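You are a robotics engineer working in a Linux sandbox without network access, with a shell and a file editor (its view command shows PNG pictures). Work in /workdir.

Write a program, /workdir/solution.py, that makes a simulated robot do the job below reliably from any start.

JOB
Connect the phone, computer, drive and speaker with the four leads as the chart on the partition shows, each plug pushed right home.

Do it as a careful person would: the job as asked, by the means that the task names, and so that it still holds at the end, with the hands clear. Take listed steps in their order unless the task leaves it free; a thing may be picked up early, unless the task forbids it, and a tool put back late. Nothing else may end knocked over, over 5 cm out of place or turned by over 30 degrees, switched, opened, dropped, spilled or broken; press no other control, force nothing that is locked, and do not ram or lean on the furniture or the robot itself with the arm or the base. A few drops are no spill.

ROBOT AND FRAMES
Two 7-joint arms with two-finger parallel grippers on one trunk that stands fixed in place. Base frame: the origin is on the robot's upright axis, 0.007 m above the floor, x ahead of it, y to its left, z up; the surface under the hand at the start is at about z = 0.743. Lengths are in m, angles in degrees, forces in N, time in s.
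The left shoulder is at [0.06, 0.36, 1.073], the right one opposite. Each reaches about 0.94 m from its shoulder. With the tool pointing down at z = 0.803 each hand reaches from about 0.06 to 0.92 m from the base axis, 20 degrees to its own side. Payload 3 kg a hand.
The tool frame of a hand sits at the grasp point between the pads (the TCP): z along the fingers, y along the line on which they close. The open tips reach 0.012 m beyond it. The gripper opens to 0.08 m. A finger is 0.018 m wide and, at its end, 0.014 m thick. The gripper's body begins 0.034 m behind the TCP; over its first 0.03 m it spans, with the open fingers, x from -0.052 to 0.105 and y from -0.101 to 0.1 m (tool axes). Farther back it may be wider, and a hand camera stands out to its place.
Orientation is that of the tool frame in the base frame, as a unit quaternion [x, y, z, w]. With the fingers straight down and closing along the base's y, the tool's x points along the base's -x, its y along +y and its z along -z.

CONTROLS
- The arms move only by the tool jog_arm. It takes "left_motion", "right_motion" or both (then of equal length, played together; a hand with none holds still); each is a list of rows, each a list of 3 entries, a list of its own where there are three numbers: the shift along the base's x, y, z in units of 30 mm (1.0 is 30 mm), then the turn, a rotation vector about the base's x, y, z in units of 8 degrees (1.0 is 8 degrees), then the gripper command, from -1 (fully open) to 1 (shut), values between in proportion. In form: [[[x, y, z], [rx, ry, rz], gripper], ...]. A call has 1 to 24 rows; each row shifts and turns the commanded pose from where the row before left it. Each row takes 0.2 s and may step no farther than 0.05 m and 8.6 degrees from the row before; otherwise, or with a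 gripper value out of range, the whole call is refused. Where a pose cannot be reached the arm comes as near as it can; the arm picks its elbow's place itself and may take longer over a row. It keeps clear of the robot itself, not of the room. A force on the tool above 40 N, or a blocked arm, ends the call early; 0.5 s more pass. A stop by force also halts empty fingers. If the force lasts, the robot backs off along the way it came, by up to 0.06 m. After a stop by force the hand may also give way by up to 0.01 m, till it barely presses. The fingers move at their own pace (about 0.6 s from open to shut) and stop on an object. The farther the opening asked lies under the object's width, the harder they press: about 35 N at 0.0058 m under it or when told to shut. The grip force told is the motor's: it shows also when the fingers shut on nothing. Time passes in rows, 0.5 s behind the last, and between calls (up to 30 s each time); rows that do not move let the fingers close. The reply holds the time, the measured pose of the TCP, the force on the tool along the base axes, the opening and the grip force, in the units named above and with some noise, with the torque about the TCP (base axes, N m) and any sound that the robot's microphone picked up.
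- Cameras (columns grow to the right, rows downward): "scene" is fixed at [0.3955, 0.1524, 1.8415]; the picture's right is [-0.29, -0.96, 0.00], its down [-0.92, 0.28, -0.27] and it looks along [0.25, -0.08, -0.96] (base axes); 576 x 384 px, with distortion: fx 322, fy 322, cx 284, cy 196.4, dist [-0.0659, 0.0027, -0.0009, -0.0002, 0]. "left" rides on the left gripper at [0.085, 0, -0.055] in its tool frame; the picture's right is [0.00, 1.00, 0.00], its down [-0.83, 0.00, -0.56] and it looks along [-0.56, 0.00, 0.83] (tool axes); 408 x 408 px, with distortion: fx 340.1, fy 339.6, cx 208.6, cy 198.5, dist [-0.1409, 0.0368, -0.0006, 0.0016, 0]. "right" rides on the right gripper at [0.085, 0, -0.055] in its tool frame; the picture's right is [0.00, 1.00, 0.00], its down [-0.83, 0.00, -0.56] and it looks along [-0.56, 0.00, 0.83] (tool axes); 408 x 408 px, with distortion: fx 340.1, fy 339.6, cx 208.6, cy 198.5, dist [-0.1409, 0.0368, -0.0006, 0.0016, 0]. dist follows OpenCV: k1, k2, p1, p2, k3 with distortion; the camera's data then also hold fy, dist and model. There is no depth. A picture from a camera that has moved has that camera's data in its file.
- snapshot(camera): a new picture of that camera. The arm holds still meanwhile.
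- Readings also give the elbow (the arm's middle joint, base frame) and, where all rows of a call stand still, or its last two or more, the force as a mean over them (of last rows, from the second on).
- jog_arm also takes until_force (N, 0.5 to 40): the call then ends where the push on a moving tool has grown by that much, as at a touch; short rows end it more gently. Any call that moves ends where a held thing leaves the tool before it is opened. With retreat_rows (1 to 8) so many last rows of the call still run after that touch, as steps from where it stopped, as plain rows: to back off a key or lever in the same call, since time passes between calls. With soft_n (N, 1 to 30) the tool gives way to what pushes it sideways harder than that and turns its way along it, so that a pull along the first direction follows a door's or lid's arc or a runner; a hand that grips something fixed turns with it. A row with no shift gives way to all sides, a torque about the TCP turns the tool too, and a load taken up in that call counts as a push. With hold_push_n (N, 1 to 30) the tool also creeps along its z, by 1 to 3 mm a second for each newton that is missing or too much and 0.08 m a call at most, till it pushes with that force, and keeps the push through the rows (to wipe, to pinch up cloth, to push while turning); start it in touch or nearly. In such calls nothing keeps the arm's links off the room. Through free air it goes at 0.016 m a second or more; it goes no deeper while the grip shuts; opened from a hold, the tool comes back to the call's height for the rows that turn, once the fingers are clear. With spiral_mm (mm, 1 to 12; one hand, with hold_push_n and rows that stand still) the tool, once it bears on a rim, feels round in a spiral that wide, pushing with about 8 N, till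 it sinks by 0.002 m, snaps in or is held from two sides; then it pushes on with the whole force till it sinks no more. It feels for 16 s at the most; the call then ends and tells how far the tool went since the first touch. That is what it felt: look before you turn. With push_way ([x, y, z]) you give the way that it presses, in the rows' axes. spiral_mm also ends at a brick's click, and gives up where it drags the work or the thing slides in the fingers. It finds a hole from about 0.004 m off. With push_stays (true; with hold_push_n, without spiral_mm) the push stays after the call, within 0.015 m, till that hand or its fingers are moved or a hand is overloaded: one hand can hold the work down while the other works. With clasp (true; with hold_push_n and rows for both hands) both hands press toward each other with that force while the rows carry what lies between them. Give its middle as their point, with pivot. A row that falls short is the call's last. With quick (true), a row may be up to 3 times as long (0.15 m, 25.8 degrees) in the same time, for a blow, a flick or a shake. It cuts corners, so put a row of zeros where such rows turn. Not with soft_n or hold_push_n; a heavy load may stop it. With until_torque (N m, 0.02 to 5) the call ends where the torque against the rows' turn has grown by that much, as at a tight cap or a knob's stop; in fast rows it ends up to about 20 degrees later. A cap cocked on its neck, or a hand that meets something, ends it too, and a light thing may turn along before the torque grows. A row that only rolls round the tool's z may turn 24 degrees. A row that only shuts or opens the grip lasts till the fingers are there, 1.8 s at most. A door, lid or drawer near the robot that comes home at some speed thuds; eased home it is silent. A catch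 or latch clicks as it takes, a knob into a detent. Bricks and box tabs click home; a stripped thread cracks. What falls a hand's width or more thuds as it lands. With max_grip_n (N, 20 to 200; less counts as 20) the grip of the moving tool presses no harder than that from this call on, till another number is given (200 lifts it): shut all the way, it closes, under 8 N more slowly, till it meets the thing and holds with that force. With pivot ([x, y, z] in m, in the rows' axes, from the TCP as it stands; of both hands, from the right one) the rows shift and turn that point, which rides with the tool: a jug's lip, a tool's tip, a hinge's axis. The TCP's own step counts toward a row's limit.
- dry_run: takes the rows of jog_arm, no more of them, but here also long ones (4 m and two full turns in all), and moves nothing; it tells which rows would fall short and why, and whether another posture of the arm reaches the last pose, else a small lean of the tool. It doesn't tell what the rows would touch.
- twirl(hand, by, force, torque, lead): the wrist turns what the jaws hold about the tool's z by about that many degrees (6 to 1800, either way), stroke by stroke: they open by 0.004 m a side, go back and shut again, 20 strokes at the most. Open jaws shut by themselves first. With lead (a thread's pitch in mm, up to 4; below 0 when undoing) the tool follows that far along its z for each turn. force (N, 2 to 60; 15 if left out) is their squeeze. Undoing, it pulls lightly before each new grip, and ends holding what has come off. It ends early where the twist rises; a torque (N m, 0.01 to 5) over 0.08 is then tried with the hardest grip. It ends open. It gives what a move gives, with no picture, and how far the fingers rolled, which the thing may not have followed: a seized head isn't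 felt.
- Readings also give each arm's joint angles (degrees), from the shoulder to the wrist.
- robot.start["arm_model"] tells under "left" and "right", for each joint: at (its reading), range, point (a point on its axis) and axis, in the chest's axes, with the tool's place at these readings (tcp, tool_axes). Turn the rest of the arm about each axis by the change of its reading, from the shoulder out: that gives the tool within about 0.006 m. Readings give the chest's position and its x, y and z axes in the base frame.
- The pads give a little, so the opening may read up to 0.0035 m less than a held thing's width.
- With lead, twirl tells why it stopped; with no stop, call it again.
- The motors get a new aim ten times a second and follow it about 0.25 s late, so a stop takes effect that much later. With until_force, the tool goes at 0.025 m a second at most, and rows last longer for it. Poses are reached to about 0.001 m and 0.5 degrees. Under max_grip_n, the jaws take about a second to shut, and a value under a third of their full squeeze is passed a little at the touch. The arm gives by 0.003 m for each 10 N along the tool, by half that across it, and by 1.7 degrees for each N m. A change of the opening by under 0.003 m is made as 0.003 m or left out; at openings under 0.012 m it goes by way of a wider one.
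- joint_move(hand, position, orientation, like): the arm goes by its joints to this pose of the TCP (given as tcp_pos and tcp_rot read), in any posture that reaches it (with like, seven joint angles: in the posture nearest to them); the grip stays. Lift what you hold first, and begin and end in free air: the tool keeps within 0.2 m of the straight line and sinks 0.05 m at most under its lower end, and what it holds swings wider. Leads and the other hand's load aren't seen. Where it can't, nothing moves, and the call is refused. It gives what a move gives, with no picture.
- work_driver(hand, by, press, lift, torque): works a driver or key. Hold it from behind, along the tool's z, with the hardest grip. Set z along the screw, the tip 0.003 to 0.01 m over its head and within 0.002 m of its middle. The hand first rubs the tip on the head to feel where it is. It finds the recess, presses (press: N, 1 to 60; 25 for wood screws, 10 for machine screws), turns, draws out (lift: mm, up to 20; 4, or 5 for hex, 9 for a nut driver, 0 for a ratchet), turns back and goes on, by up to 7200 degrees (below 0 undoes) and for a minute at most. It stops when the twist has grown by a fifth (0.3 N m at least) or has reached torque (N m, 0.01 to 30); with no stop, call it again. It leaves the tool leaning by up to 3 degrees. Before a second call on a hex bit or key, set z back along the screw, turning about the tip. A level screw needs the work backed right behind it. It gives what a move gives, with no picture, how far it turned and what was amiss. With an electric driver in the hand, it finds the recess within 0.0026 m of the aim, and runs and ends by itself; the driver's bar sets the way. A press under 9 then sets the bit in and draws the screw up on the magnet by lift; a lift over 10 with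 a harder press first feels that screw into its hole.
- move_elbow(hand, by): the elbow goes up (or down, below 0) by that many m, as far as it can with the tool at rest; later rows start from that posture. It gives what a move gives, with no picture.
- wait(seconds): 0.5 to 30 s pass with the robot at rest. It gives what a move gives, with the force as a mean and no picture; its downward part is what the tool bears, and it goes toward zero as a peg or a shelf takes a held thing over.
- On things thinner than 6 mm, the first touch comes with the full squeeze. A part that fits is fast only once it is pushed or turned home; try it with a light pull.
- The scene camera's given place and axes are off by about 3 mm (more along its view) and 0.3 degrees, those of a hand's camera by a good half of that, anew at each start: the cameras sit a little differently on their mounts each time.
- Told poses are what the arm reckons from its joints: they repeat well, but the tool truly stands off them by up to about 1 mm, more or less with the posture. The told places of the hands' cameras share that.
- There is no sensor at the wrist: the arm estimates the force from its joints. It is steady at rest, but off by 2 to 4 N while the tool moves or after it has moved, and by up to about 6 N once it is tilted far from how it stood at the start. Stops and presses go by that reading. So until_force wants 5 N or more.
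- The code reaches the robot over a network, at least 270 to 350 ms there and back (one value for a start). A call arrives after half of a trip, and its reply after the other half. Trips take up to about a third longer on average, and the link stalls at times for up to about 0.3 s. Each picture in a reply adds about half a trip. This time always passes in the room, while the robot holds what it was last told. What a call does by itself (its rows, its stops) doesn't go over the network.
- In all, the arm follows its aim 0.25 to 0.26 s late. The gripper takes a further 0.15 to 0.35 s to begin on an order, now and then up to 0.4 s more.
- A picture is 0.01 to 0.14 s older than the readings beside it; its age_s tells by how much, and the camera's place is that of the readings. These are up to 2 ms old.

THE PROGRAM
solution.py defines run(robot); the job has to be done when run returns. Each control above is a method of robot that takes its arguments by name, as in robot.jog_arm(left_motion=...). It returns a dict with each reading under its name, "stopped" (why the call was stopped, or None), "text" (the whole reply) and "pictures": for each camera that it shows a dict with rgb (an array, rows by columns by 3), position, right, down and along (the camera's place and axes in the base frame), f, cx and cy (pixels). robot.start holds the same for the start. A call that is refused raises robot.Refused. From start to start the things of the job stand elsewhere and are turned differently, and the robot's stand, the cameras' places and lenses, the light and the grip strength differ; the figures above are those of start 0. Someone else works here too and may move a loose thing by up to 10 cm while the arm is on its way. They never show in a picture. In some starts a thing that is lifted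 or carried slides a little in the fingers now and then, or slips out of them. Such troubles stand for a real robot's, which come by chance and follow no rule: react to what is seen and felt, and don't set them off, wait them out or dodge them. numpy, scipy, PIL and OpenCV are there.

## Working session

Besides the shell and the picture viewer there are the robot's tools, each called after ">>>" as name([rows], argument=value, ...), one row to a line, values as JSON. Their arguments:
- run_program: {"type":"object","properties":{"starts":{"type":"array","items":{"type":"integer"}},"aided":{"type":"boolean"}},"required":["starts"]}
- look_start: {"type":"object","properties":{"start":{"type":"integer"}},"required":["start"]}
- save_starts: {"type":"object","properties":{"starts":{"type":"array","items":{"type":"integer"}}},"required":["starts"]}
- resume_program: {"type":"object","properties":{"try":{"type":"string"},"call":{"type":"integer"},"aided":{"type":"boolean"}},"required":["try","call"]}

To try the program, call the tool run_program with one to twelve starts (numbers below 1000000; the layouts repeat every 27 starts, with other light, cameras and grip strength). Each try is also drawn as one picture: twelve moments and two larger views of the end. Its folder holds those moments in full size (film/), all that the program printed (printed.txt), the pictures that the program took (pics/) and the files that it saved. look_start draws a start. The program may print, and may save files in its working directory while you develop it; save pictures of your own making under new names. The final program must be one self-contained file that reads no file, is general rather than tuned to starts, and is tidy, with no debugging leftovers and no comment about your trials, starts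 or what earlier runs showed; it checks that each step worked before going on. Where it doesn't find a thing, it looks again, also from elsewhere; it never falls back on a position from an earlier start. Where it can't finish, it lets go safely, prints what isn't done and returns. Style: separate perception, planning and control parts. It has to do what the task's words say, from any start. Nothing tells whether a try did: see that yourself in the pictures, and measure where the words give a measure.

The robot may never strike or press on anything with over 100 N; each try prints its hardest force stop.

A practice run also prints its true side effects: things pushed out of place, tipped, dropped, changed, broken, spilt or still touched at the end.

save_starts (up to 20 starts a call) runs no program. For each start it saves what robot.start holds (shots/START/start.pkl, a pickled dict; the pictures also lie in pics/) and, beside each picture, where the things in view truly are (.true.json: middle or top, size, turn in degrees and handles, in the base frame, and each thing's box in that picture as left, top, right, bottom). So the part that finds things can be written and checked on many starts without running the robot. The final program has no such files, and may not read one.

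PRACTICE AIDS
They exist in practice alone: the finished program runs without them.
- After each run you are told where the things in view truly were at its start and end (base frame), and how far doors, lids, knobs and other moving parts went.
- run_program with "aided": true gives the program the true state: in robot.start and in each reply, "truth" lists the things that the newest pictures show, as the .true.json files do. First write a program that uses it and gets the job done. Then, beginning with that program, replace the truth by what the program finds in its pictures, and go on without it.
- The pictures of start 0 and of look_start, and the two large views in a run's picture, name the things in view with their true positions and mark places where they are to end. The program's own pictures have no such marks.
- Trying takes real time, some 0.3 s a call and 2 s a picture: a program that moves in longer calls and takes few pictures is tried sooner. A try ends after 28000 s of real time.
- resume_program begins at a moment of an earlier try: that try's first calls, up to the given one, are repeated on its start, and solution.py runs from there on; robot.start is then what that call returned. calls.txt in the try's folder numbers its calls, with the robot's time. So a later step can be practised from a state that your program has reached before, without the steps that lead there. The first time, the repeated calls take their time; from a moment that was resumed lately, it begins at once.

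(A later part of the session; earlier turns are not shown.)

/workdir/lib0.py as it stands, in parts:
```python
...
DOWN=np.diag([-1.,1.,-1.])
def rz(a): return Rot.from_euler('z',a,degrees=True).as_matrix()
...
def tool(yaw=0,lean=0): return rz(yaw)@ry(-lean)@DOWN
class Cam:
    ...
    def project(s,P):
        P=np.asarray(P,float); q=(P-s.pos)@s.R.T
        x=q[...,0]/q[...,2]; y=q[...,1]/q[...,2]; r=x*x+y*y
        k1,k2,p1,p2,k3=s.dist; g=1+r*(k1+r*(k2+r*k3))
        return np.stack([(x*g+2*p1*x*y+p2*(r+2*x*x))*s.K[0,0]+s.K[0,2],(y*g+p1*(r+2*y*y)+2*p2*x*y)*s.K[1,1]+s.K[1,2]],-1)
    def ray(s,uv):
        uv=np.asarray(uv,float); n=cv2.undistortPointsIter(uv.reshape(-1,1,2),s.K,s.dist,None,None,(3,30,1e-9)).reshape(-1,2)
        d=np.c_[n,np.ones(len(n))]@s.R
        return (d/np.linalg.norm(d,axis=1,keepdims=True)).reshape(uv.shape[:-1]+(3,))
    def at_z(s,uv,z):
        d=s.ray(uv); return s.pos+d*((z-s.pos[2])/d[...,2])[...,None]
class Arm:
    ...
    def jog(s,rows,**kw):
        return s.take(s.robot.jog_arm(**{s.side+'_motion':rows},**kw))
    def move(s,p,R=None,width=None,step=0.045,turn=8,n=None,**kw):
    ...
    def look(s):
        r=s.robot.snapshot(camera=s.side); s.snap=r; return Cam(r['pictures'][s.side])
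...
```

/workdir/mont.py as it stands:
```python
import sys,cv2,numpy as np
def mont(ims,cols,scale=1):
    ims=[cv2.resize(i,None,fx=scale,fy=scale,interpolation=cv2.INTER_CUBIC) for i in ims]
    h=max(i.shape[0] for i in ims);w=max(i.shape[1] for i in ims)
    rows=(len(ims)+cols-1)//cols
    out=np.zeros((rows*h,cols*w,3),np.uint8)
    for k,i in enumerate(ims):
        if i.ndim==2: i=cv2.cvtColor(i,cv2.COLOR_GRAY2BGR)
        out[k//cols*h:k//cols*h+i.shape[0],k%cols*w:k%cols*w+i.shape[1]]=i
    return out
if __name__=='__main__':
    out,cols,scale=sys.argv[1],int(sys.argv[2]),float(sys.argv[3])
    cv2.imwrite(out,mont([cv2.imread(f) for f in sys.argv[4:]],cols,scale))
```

View /workdir/runs/005_start0/film.png

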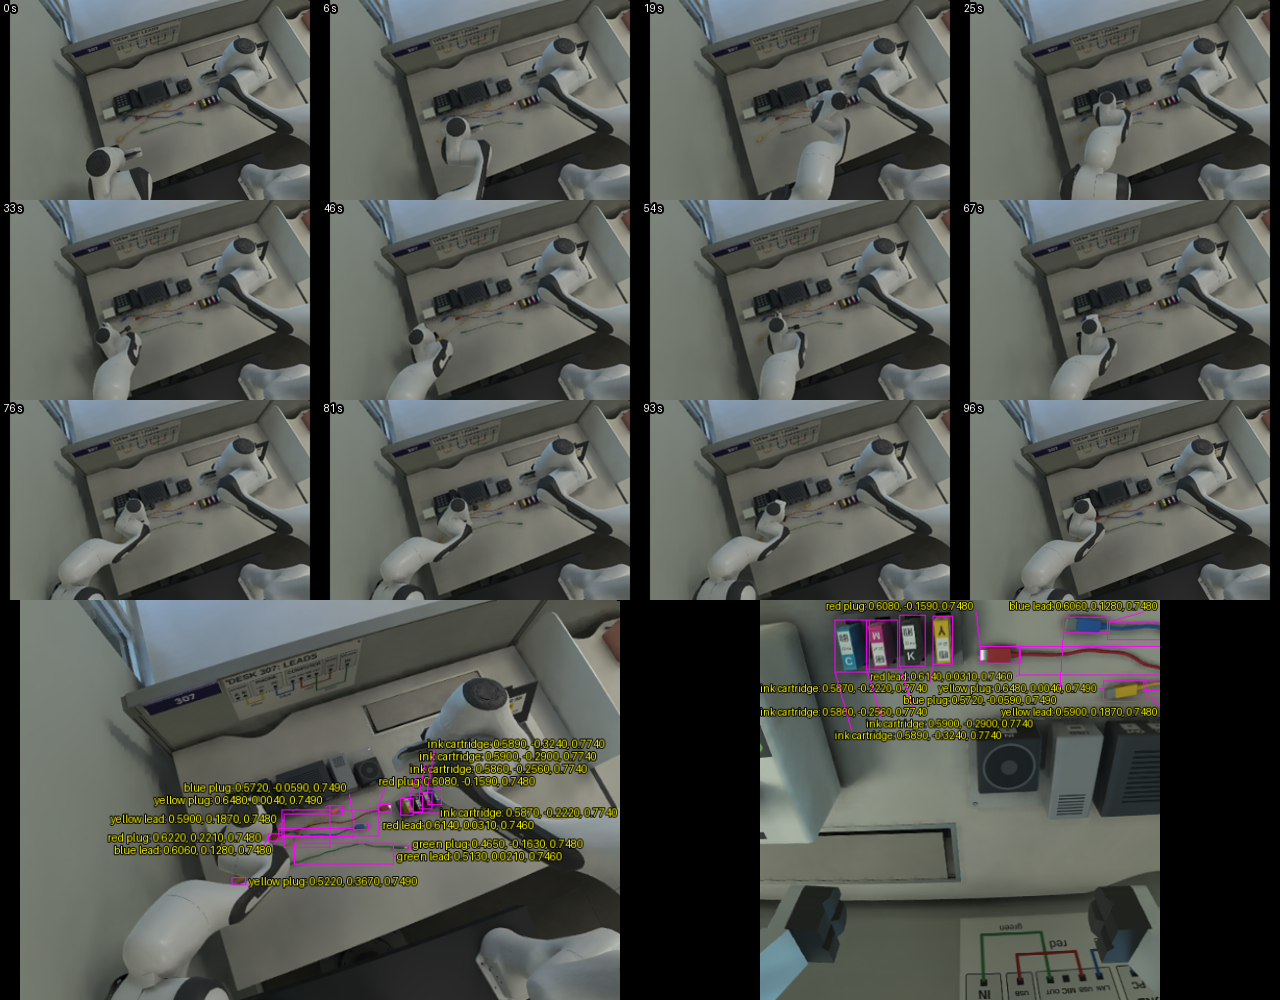

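View /workdir/tmp/a.png

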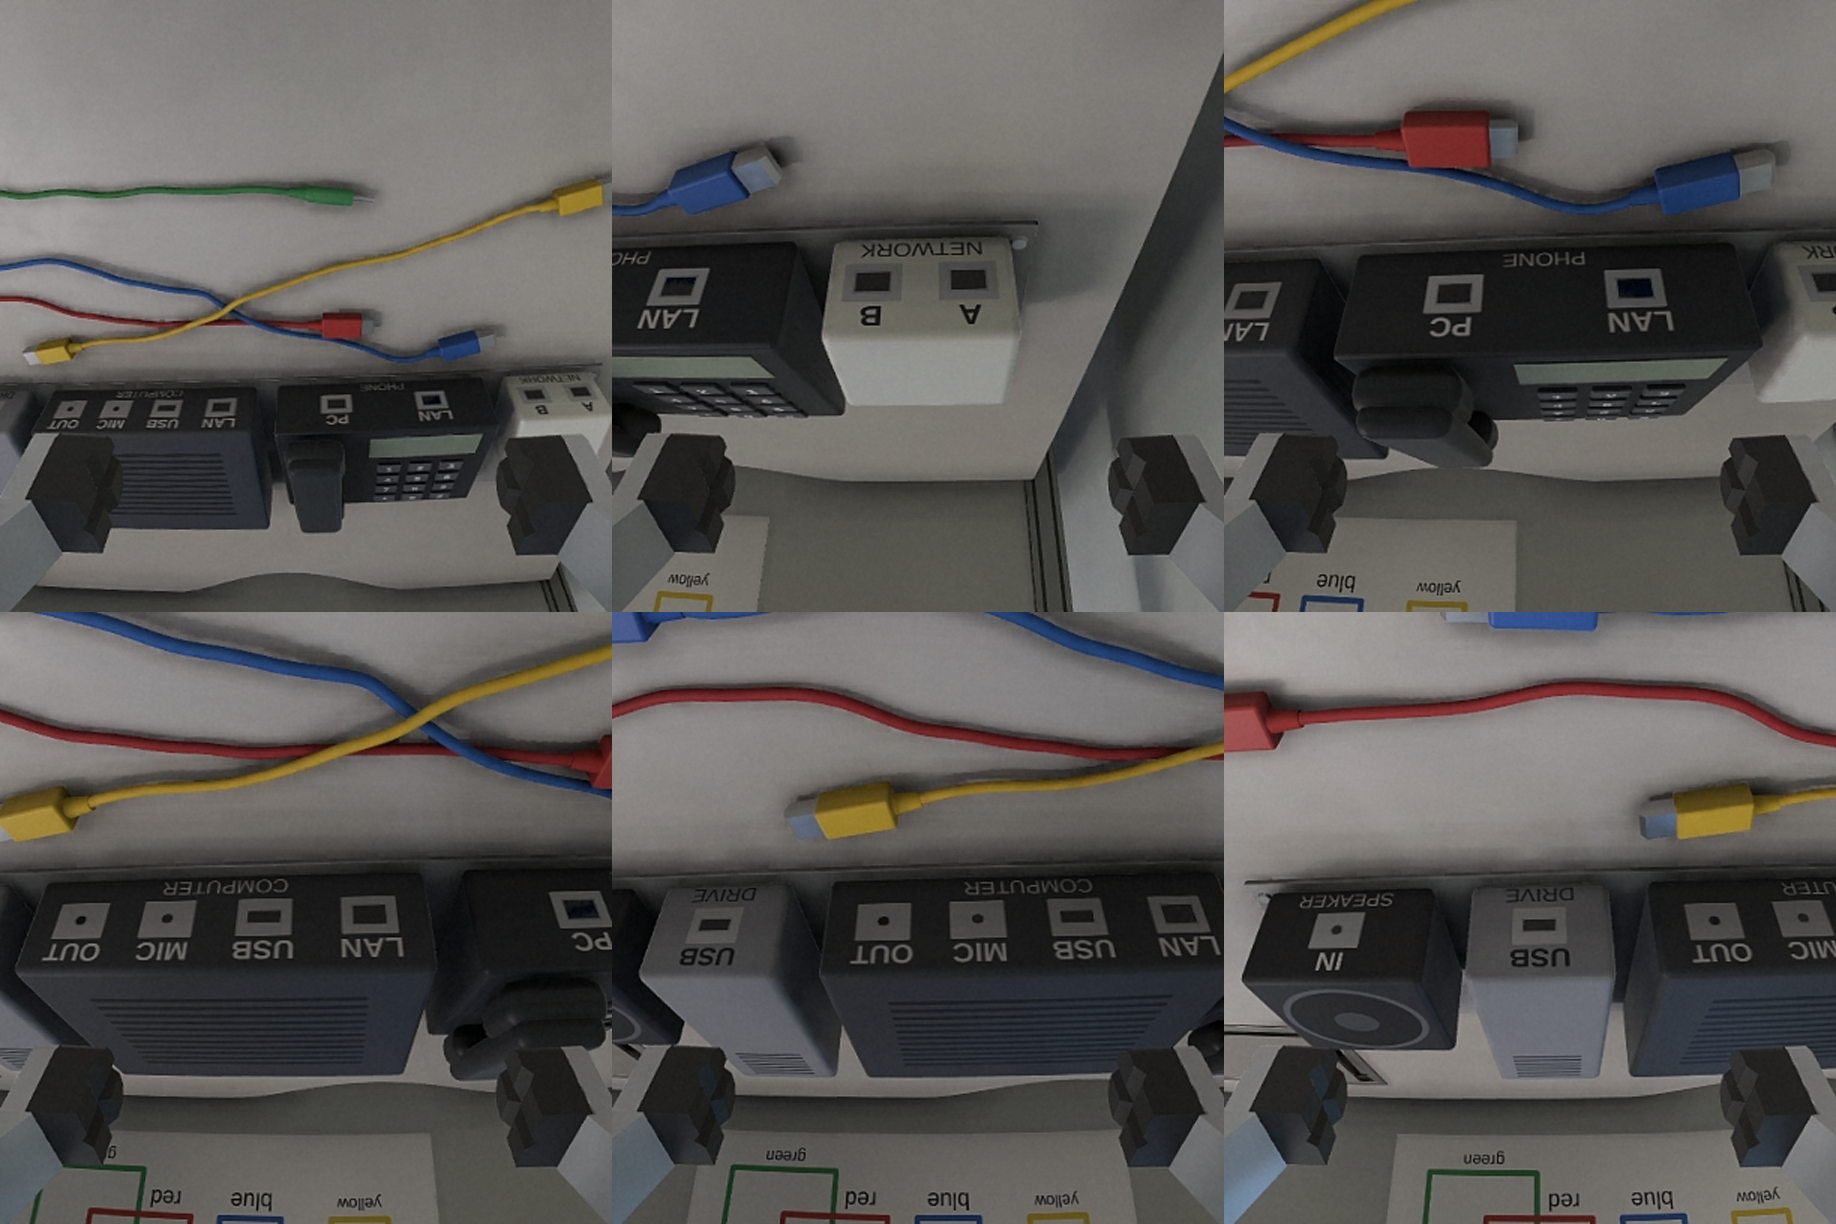

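```bash
cd /workdir; ls runs/005_start0/pics/*_left.png | tr '\n' ' '; python3 mont.py tmp/a.png 4 1.1 $(ls runs/005_start0/pics/*_left.png | sed -n 8,19p)
```

```text
runs/005_start0/pics/000_left.png runs/005_start0/pics/002_left.png runs/005_start0/pics/007_left.png runs/005_start0/pics/009_left.png runs/005_start0/pics/012_left.png runs/005_start0/pics/014_left.png runs/005_start0/pics/016_left.png runs/005_start0/pics/020_left.png runs/005_start0/pics/022_left.png runs/005_start0/pics/025_left.png runs/005_start0/pics/027_left.png runs/005_start0/pics/031_left.png runs/005_start0/pics/033_left.png runs/005_start0/pics/038_left.png runs/005_start0/pics/043_left.png runs/005_start0/pics/047_left.png runs/005_start0/pics/049_left.png runs/005_start0/pics/054_left.png runs/005_start0/pics/059_left.png runs/005_start0/pics/063_left.png runs/005_start0/pics/065_left.png runs/005_start0/pics/070_left.png runs/005_start0/pics/076_left.png 
```

View /workdir/tmp/a.png

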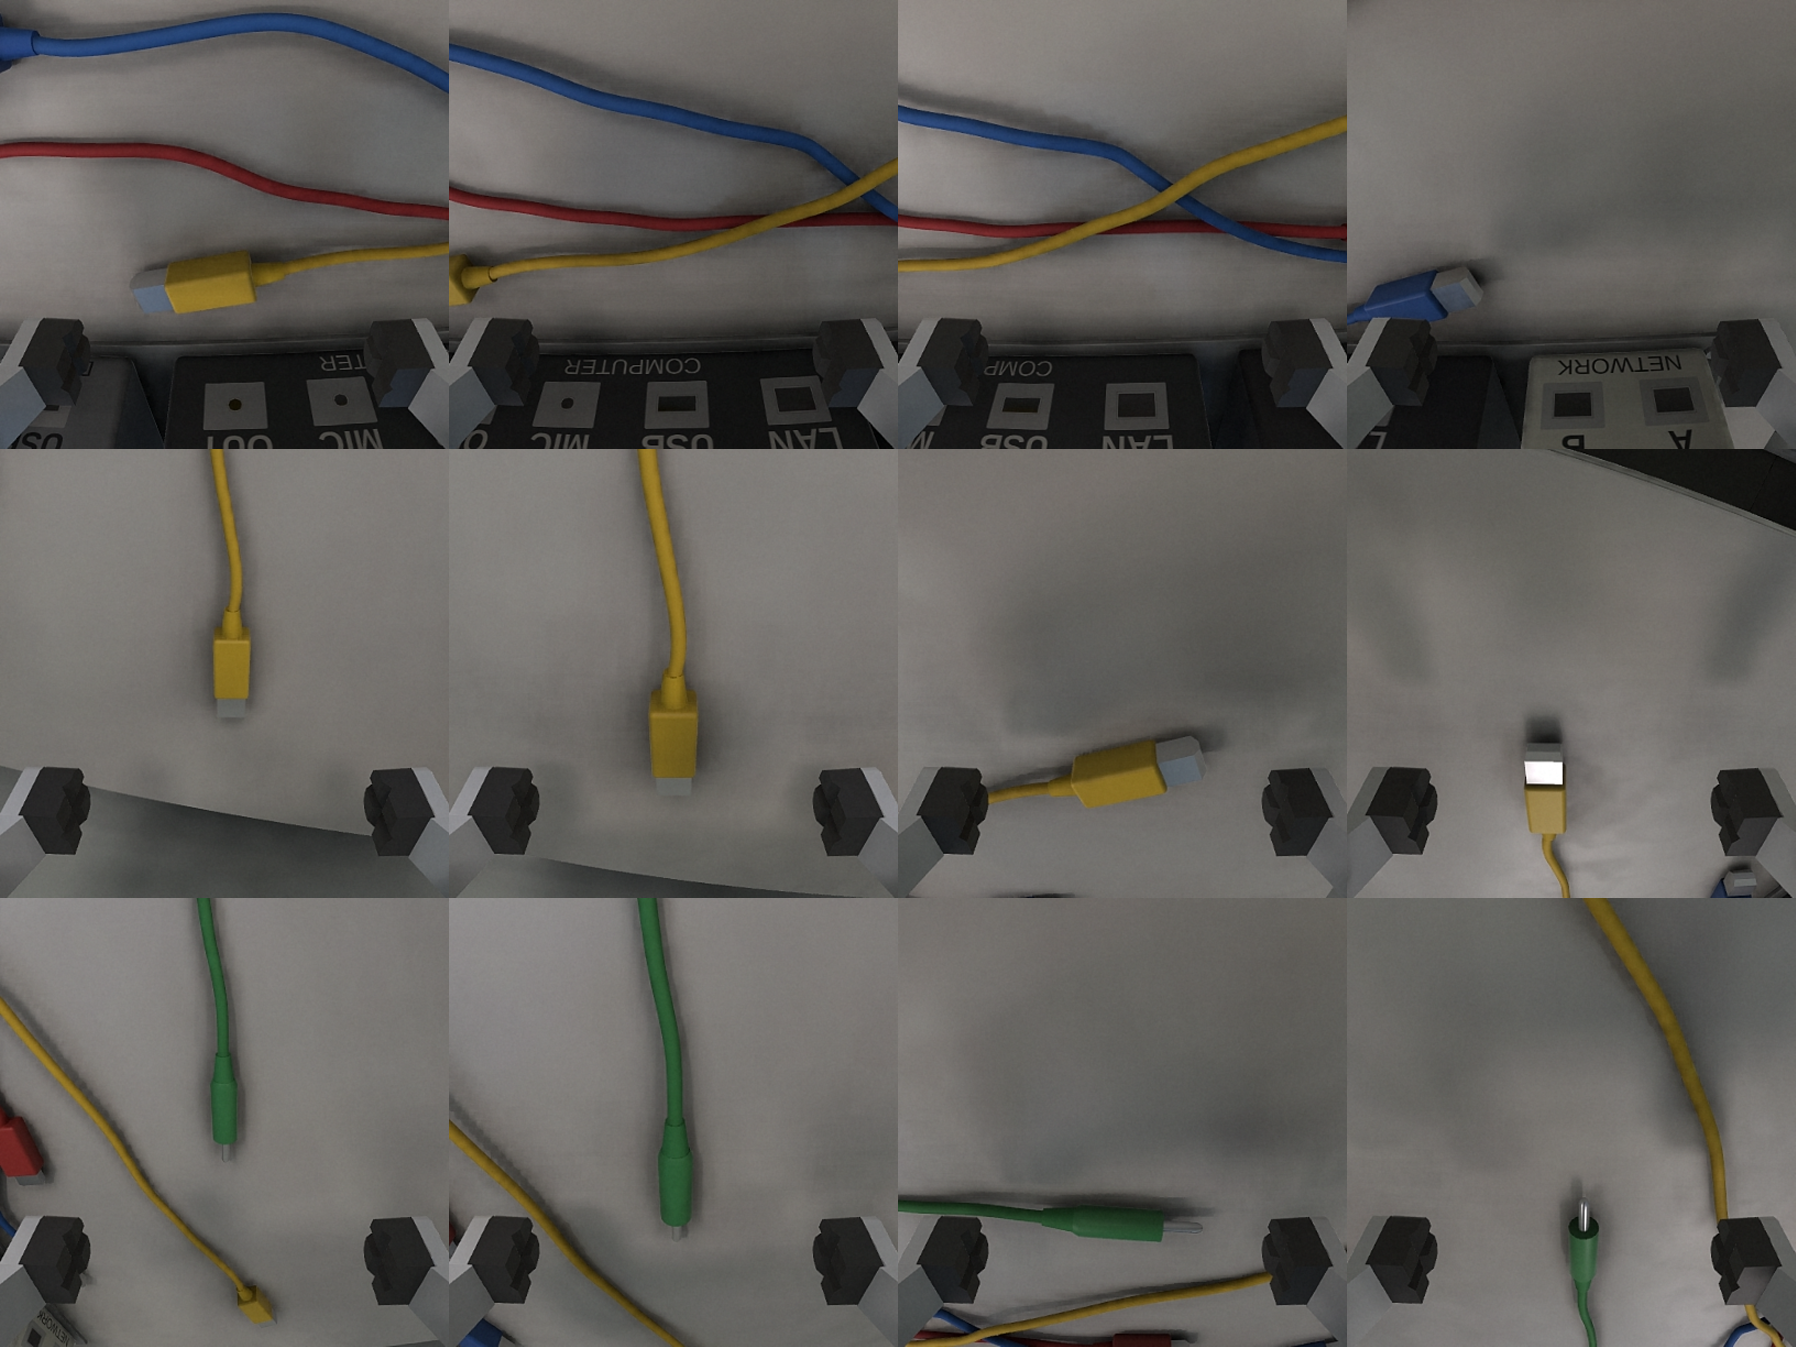

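```bash
cd /workdir; cat > dev.py <<'E'
import json,glob,cv2,numpy as np
from mont import mont
def loadp(f):
    p=json.load(open(f.replace('.png','.json'))); p['rgb']=cv2.imread(f)[:,:,::-1].copy(); return p
def save(f,rgb): cv2.imwrite(f,np.clip(rgb,0,255).astype(np.uint8)[...,::-1] if rgb.ndim==3 else np.clip(rgb,0,255).astype(np.uint8))
def tri(obs):
    A=np.zeros((3,3));b=np.zeros(3)
    for c,uv in obs:
        d=c.ray(uv);M=np.eye(3)-np.outer(d,d);A+=M;b+=M@c.pos
    p=np.linalg.solve(A,b); return p,[np.round(c.project(p)-uv,1) for c,uv in obs]
def rect(c,o,u,v,ur,vr,res):
    a,b=np.meshgrid(np.arange(*ur,res),np.arange(*vr,res))
    uv=c.project(np.array(o)+a[...,None]*np.array(u)+b[...,None]*np.array(v)).astype(np.float32)
    return cv2.remap(c.rgb,uv[...,0],uv[...,1],cv2.INTER_CUBIC)
E
python3 - <<'E'
from lib0 import *
from dev import *
C={n:Cam(loadp(f'runs/005_start0/pics/{n:03d}_left.png')) for n in [2,7,9,12,14,16,20,22,25,27,31,33,38,43,47,49,54,59]}
def a(n,x,y):
    k=[2,7,9,12,14,16].index(n); return C[n],np.array([(x-612*(k%3)+.5)/1.5-.5,(y-612*(k//3)+.5)/1.5-.5])
def b(n,x,y):
    k=[20,22,25,27].index(n); return C[n],np.array([(x-449*k+.5)/1.1-.5,(y+.5)/1.1-.5])
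S={'A':[a(2,581,392),a(7,967,279),b(27,1674,399)],'B':[a(2,538,395),a(7,872,281),b(27,1572,404)],
'PL':[a(2,430,399),a(7,678,287),a(9,1634,288)],'PC':[a(2,336,403),a(9,1453,293),a(12,581,909)],
'LAN':[a(2,220,407),a(12,369,914),b(22,796,399),b(25,1136,404)],'USB':[a(12,265,916),a(14,1075,916),b(22,677,403),b(25,1021,408)],
'MIC':[a(12,167,918),a(14,978,918),b(20,340,400),b(22,567,403)],'OUT':[a(12,81,920),a(14,883,921),b(20,235,404),a(16,1714,921)],
'D':[a(14,716,924),a(16,1540,925)],'S':[a(16,1336,930)]}
for k,o in S.items():
    if len(o)>1: print(k,*tri(o))
    else: print(o[0][0].at_z(o[0][1],0.768))
o=[0.6885,0.01,0.768];u=np.array([0.0435,-1,0]);u/=np.linalg.norm(u)
ims=[rect(C[n],o,u,[0,0,-1],(-0.43,0.21),(-0.04,0.04),0.00035) for n in [2,7,9,12,14,16]]
save('tmp/a.png',np.vstack(ims)*1.5)
E
```

```text
A [0.66889272 0.40204384 0.77112337] [array([-0.3, -0.6]), array([0.8, 0.4]), array([-0.5,  1.1])]
B [0.66795249 0.36641428 0.77324618] [array([-0.7, -1. ]), array([0.2, 0.7]), array([1.3, 2.3])]
PL [0.67523344 0.28766144 0.77025304] [array([0.3, 0.3]), array([-0.1, -0.4]), array([-0.5, -0.2])]
PC [0.67728214 0.21784556 0.7712432 ] [array([0.1, 0.1]), array([-0.2,  0.3]), array([-0. , -0.5])]
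LAN [0.68053932 0.13204745 0.77217494] [array([ 0.2, -0.2]), array([0., 0.]), array([-0.1, -0. ]), array([-0.6,  0.7])]
USB [0.68616258 0.09022768 0.77011495] [array([-0.6,  1. ]), array([0.8, 0.7]), array([-0.5,  0.5]), array([ 0.6, -3. ])]
MIC [0.68663513 0.05022241 0.77074052] [array([-0.1,  0.5]), array([-0.1,  0.6]), array([ 0.3, -1.8]), array([-0.2, -0. ])]
OUT [0.68820725 0.01237869 0.77104137] [array([-0.5,  0.6]), array([0.6, 0.3]), array([ 0.1, -0.6]), array([-0.3, -0.6])]
D [ 0.69122146 -0.05893121  0.77098075] [array([-0. ,  0.5]), array([-0. , -0.5])]
[ 0.70053816 -0.14857953  0.768     ]
```

View /workdir/tmp/a.png

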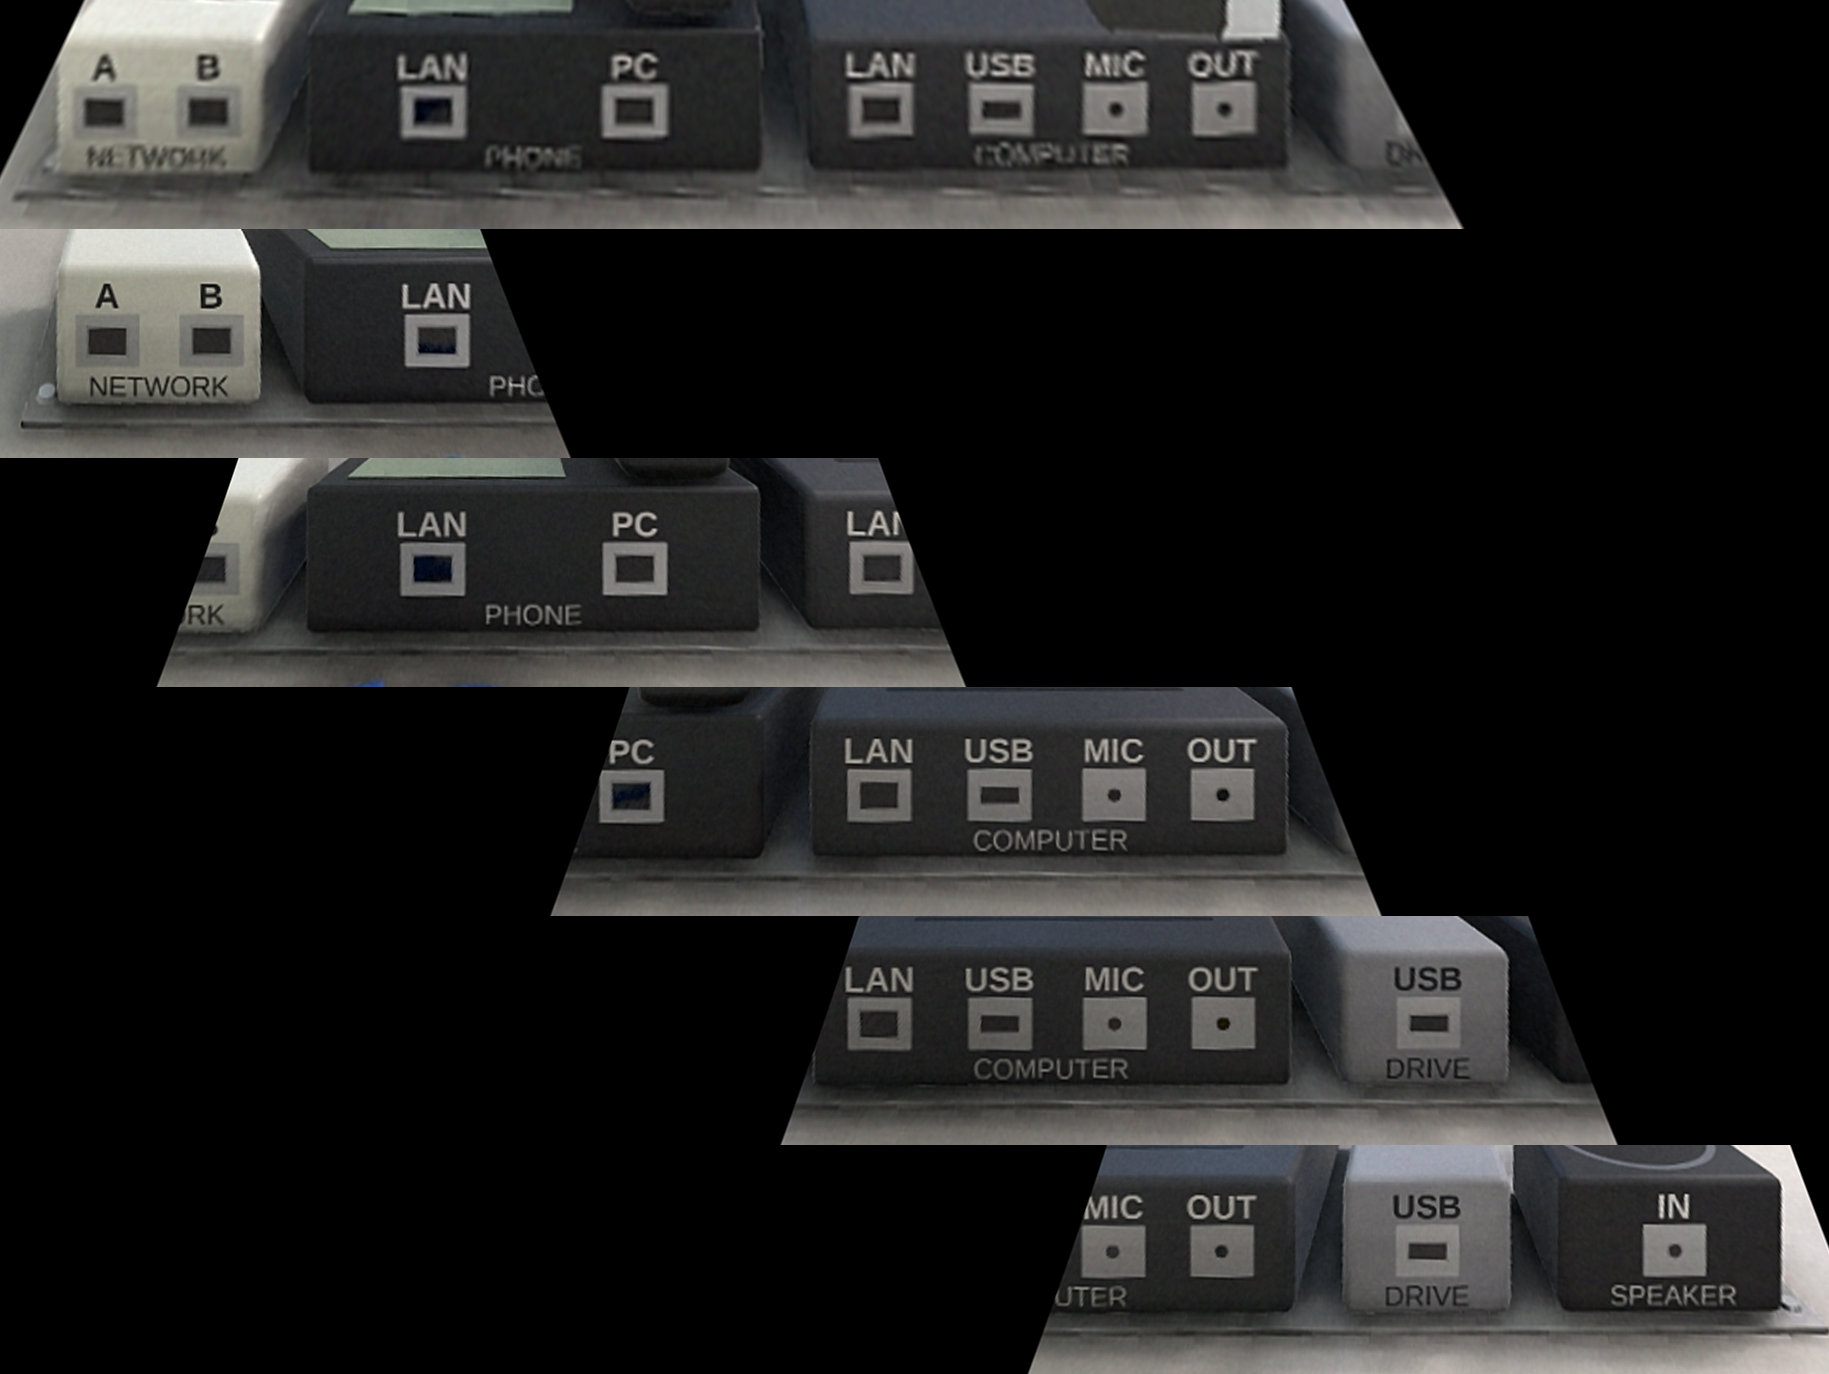

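```bash
cd /workdir; cat >> dev.py <<'E'
def grid(im,ur,vr,res,step=0.01):
    im=np.ascontiguousarray(np.clip(im,0,255).astype(np.uint8))
    for a in np.arange(np.ceil(ur[0]/step)*step,ur[1],step):
        for b in np.arange(np.ceil(vr[0]/step)*step,vr[1],step):
            z=abs(a)<1e-6 or abs(b)<1e-6
            cv2.circle(im,(int(round((a-ur[0])/res)),int(round((b-vr[0])/res))),1,(255,0,255) if z else (0,255,255),-1)
    return im
E
python3 - <<'E'
from lib0 import *
from dev import *
ims=[]
for s in [16,22,23]:
    d=pickle.load(open(f'shots/{s}/start.pkl','rb'));c=Cam(d['pictures']['scene']);print(c.pos,d['right_tcp_pos'])
    ur,vr=(-0.13,0.08),(-0.2,0.03)
    ims.append(grid(rect(c,d['right_tcp_pos'],[1,0,0],[0,0,-1],ur,vr,0.0005)*1.5,ur,vr,0.0005))
C={n:Cam(loadp(f'runs/005_start0/pics/{n:03d}_left.png')) for n in [0,2,7,9,12,14,16,20,22,25,27,31,33,38,43,47,49,54,59]}
for n in [0,12]:
    ur,vr=(-0.03,0.18),(-0.1,0.04)
    ims.append(grid(rect(C[n],[0.678,0.205,0.771],[1,0.04,0],[0,0,-1],ur,vr,0.0005)*2.5,ur,vr,0.0005))
save('tmp/a.png',mont(ims,3))
ims=[]
for n,p,yaw,z in [(31,[0.522,0.367],109,0.755),(38,[0.522,0.367],109,0.755),(43,[0.522,0.367],109,0.755),(38,[0.522,0.367],109,0.753),(47,[0.524,0.213],84,0.748),(54,[0.524,0.213],84,0.748),(9,[0.622,0.221],89,0.753),(9,[0.622,0.221],89,0.7503)]:
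    ur,vr=(-0.04,0.04),(-0.02,0.02); R=rz(yaw)
    ims.append(grid(rect(C[n],p+[z],R[:,0],-R[:,1],ur,vr,0.000125)*1.5,ur,vr,0.000125,0.005))
save('tmp/b.png',mont(ims,2))
E
```

```text
[ 0.6882 -0.7311  1.3941] [0.551, -0.1528, 1.0161]
[ 0.6598 -0.6456  1.5304] [0.4983, -0.1366, 1.0609]
[ 0.4222 -0.7503  1.4228] [0.5126, -0.2248, 1.1188]
```

View /workdir/tmp/a.png

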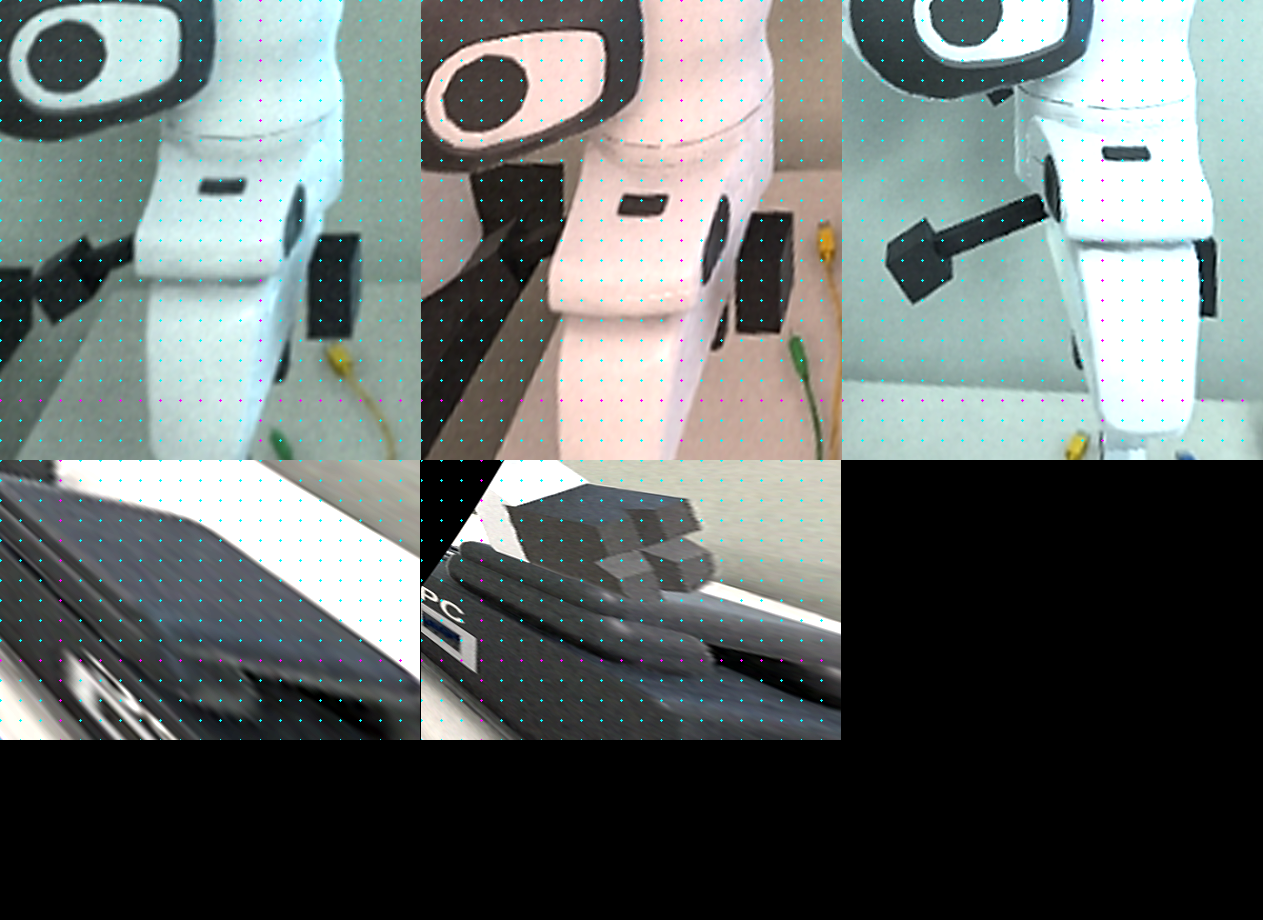

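View /workdir/tmp/b.png

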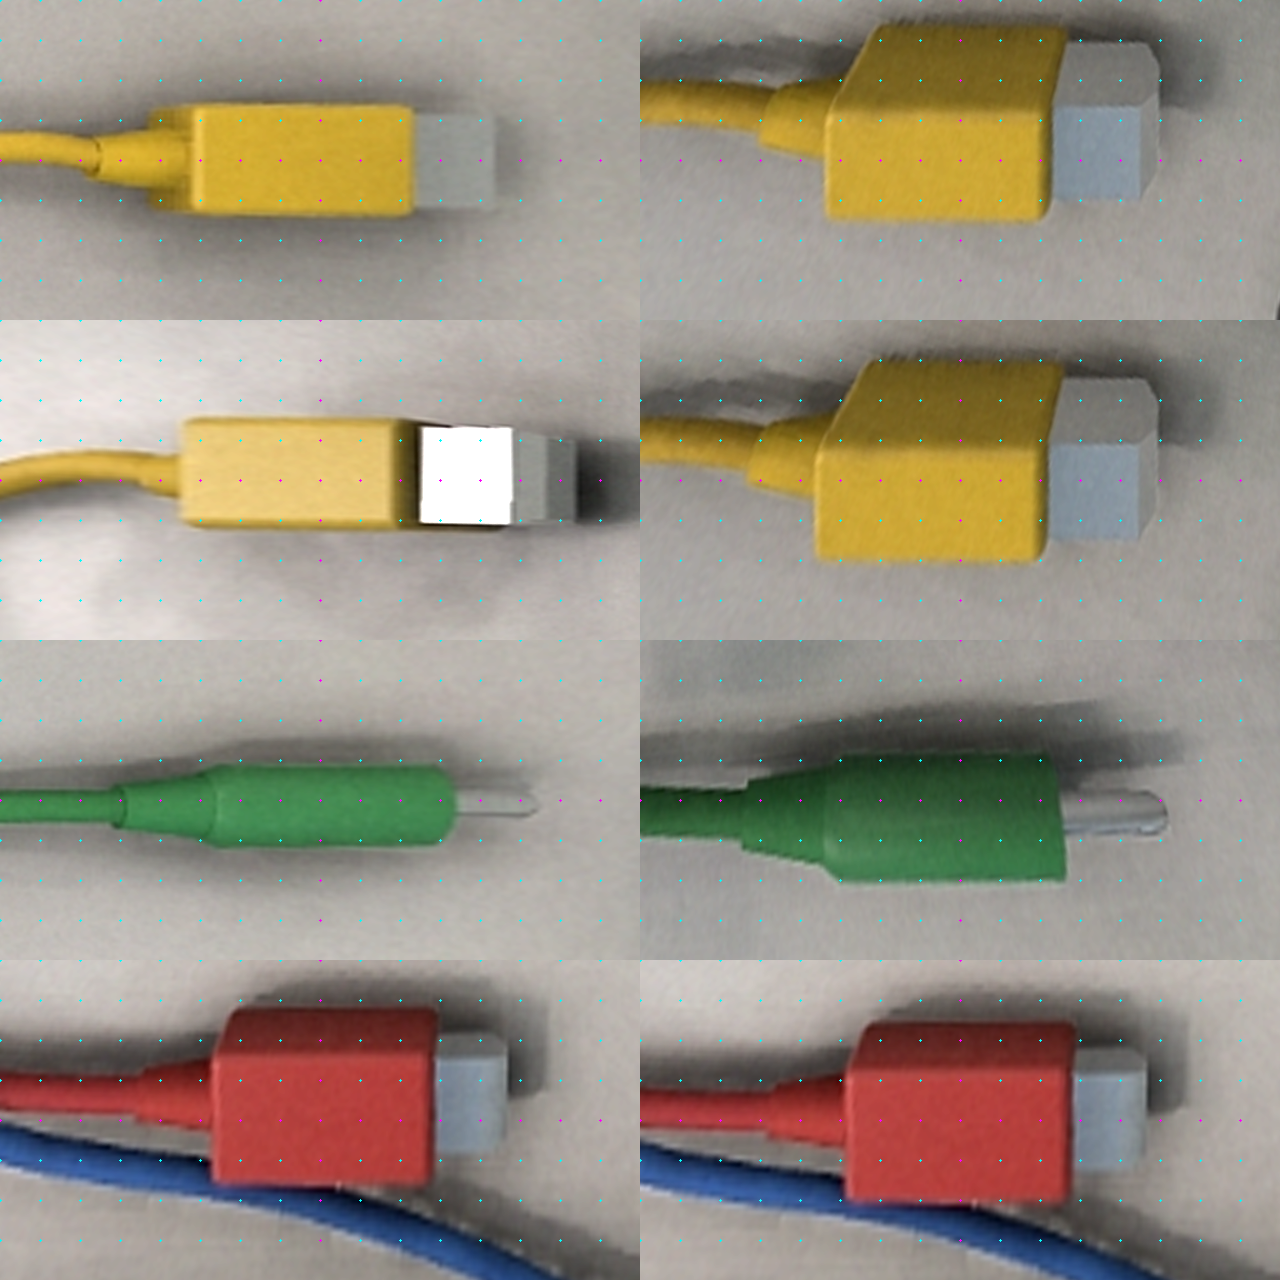

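```bash
cd /workdir; cat > e2.py <<'E'

def tr(A,name):
    for t in A.snap['truth']:
        if t['name']==name: print('   ',t['centre'],t['yaw'],t['tilt'],t['foot_top_z'])
def show(A,tag=''):
    r=A.r
    print(tag,'t=%.1f'%r['time_s'],np.round(A.p*1000,1),np.round(Rot.from_matrix(A.R@DOWN.T).as_euler('ZYX',degrees=True),2),'F',A.F,r[A.side+'_wrist_torque'],'w',A.width,r[A.side+'_grip_force'],r['stopped'],{k:v for k,v in r.items() if not k.startswith(('left','right','chest','time','text','stopped','pictures','truth'))})
def run(robot):
    L=Arm(robot,'left'); Rr=Arm(robot,'right')
    h=rz(109)[:,0]; p=np.array([0.522,0.367,0.743])-0.004*h
    R=tool(109,12)
    L.move(p+[0,0,0.06],R,width=0.035)
    show(L)
    for d in [[0,0,0],[0,0,0],[.2,0,0],[.2,0,0],[.2,0,0],[-.2,0,0],[-.2,0,0],[-.2,0,0],[0,0,.5],[0,0,.5],[0,0,-.5],[0,0,-.5],[0,1,0],[0,-1,0],[0,3,0],[0,-3,0]]:
        L.jog([[list(np.array(d)/30),[0,0,0],L.g]]); show(L,str(d))
    L.look()
    L.move(p+[0,0,0.025],R)
    L.move(p+[0,0,0.005],R,step=0.001,until_force=6); show(L,'touch')
    L.move(L.p+[0,0,0.0015],R); show(L)
    L.look()
    L.g=1; L.jog([[[0,0,0],[0,0,0],1]]); show(L,'shut')
    L.look(); tr(L,'yellow plug')
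    L.move(L.p+[0,0,0.03],R); L.look(); tr(L,'yellow plug')
    R=tool(2.8,12); n=rz(2.8)[:,0]; S=np.array([0.671,0.3664,0.771])
    L.move(S-0.13*n+[0,0,0.02],R); L.look(); tr(L,'yellow plug')
    L.move(S-0.04*n+[0,0,0.008],R); L.look(); tr(L,'yellow plug'); show(L)
    for i in range(24):
        L.jog([[list(n*0.0015/0.03),[0,0,0],1]]); show(L,'in')
        if i%4==0: L.look(); tr(L,'yellow plug')
        if abs(L.F[0])>25 or L.r['stopped']: break
    L.look(); tr(L,'yellow plug')
    robot.snapshot(camera='scene')
E
cat lib0.py e2.py > solution.py
```

```text
(no output)
```

>>> run_program(starts=[0], aided=true)

```text
start 0: the program ran to its end; ended at 67 s after 60 calls; force stops 0; side effects: hd yellow a is still touched; picture: runs/006_start0/film.png
truly, at the start (base frame, m): yellow lead middle [0.59, 0.187, 0.748]; yellow plug middle [0.522, 0.367, 0.749], turned 19.0 degrees; yellow plug middle [0.648, 0.004, 0.749], turned -167.0 degrees; green lead middle [0.513, 0.021, 0.746]; green plug middle [0.524, 0.213, 0.748], turned -6.0 degrees; green plug middle [0.465, -0.163, 0.748], turned 159.0 degrees; blue lead middle [0.606, 0.128, 0.748]; blue plug middle [0.64, 0.31, 0.749], turned 19.0 degrees; blue plug middle [0.572, -0.059, 0.749], turned 178.0 degrees; red lead middle [0.614, 0.031, 0.746]; red plug middle [0.622, 0.221, 0.748], turned -1.0 degrees; red plug middle [0.608, -0.159, 0.748], turned -179.0 degrees; ink cartridge middle [0.587, -0.222, 0.774], turned -87.0 degrees; ink cartridge middle [0.586, -0.256, 0.774], turned 93.0 degrees; ink cartridge middle [0.59, -0.29, 0.774], turned -87.0 degrees; ink cartridge middle [0.589, -0.324, 0.774], turned 93.0 degrees
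truly, at the end (base frame, m): yellow lead middle [0.578, 0.234, 0.752]; yellow plug middle [0.659, 0.366, 0.77], turned -87.0 degrees; yellow plug middle [0.627, 0.061, 0.75], turned -143.0 degrees; green lead middle [0.513, 0.021, 0.746]; green plug middle [0.525, 0.213, 0.748], turned -6.0 degrees; green plug middle [0.466, -0.164, 0.748], turned 159.0 degrees; blue lead middle [0.606, 0.128, 0.748]; blue plug middle [0.64, 0.31, 0.749], turned 18.0 degrees; blue plug middle [0.572, -0.059, 0.749], turned 178.0 degrees; red lead middle [0.608, 0.032, 0.746]; red plug middle [0.62, 0.223, 0.748], turned -6.0 degrees; red plug middle [0.608, -0.159, 0.748], turned -179.0 degrees; ink cartridge middle [0.587, -0.222, 0.774], turned -87.0 degrees; ink cartridge middle [0.586, -0.256, 0.774], turned 93.0 degrees; ink cartridge middle [0.59, -0.29, 0.774], turned -87.0 degrees; ink cartridge middle [0.589, -0.324, 0.774], turned 93.0 degrees
 [0.743, 0.757]
in t=46.0 [640.3 364.4 779.4] [  2.77 -12.06  -0.06] F [-0.8  0.2 -1.2] [-0.25, -0.19, 0.13] w 0.0131 35.2 None {}
in t=47.1 [641.5 365.4 779. ] [  2.77 -12.06  -0.06] F [-0.3  0.9 -0.4] [-0.37, -0.12, 0.17] w 0.0131 34.6 None {}
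in t=48.1 [643.3 364.7 779.1] [  2.77 -12.06  -0.06] F [ 1.   1.1 -0.8] [-0.37, 0.0, 0.14] w 0.0131 35.3 None {}
in t=49.2 [644.6 364.8 779.2] [  2.77 -12.06  -0.06] F [-1.4  1.7 -0.7] [-0.39, -0.13, 0.16] w 0.0131 34.7 None {}
    [0.648, 0.365, 0.77] -87.0 90 [0.764, 0.776]
    [0.627, 0.061, 0.75] -143.0 88 [0.743, 0.757]
in t=50.9 [645.5 365.4 778.8] [  2.89 -12.06  -0.07] F [-1.8  1.6 -0.6] [-0.35, -0.03, 0.23] w 0.0131 35.2 None {}
in t=51.9 [647.  365.2 779. ] [  2.77 -11.94  -0.06] F [-4.8  1.5  0.1] [-0.45, -0.21, 0.17] w 0.0131 35.0 None {}
in t=53.0 [648.  365.4 778.9] [  2.77 -11.94  -0.06] F [-5.5  1.  -0.4] [-0.43, -0.26, 0.17] w 0.0131 34.7 None {}
in t=54.0 [649.2 365.5 779.2] [  2.77 -11.94  -0.06] F [-6.5  0.7 -0.5] [-0.44, -0.27, 0.13] w 0.0131 34.3 None {}
    [0.653, 0.366, 0.77] -87.0 90 [0.764, 0.776]
    [0.627, 0.061, 0.75] -144.0 88 [0.743, 0.757]
in t=55.6 [650.3 365.2 779.1] [  2.77 -11.83  -0.06] F [-9.3  1.2  1.2] [-0.41, -0.15, 0.15] w 0.0131 35.0 None {}
in t=56.7 [650.8 365.3 779.1] [  2.77 -11.83  -0.06] F [-11.1   1.1   1.5] [-0.4, -0.11, 0.13] w 0.0131 34.9 None {}
in t=57.9 [651.9 365.5 779.1] [  2.89 -11.83  -0.07] F [-10.    1.3   1.7] [-0.37, -0.08, 0.15] w 0.0131 35.5 None {}
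in t=59.0 [653.  365.4 779.2] [  2.77 -11.7   -0.05] F [-12.1   1.3   3.3] [-0.46, -0.07, 0.14] w 0.0131 34.2 None {}
    [0.657, 0.366, 0.77] -87.0 90 [0.764, 0.776]
    [0.627, 0.061, 0.75] -143.0 88 [0.743, 0.757]
in t=60.6 [654.2 365.6 779.2] [  2.89 -11.72  -0.07] F [-13.2   2.3   4.1] [-0.47, -0.07, 0.15] w 0.0131 35.0 None {}
in t=61.7 [655.5 365.8 779.3] [  2.77 -11.72  -0.05] F [-12.6   1.4   2.5] [-0.41, -0.21, 0.1] w 0.0131 34.4 None {'heard': 'snap'}
in t=62.8 [655.5 365.8 779.3] [  2.77 -11.7   -0.05] F [-18.2   1.2   4.5] [-0.41, -0.27, 0.06] w 0.0131 35.0 None {}
in t=63.9 [655.5 365.8 779.3] [  2.77 -11.7   -0.05] F [-21.3   1.6   5.5] [-0.4, -0.33, 0.06] w 0.0131 35.0 None {}
    [0.659, 0.366, 0.77] -87.0 90 [0.764, 0.776]
    [0.627, 0.061, 0.75] -143.0 88 [0.743, 0.757]
in t=65.5 [655.6 365.8 779.3] [  2.77 -11.59  -0.05] F [-27.8   1.    7.1] [-0.41, -0.34, 0.08] w 0.0131 34.9 None {}
    [0.659, 0.366, 0.77] -87.0 90 [0.764, 0.776]
    [0.627, 0.061, 0.75] -143.0 88 [0.743, 0.757]
```

>>> save_starts(starts=[27,28,31,54])

```text
shots/27: start.pkl, pics/000_scene.true.json, pics/000_right.true.json, pics/000_left.true.json
shots/28: start.pkl, pics/000_scene.true.json, pics/000_right.true.json, pics/000_left.true.json
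shots/31: start.pkl, pics/000_scene.true.json, pics/000_right.true.json, pics/000_left.true.json
shots/54: start.pkl, pics/000_scene.true.json, pics/000_right.true.json, pics/000_left.true.json
```

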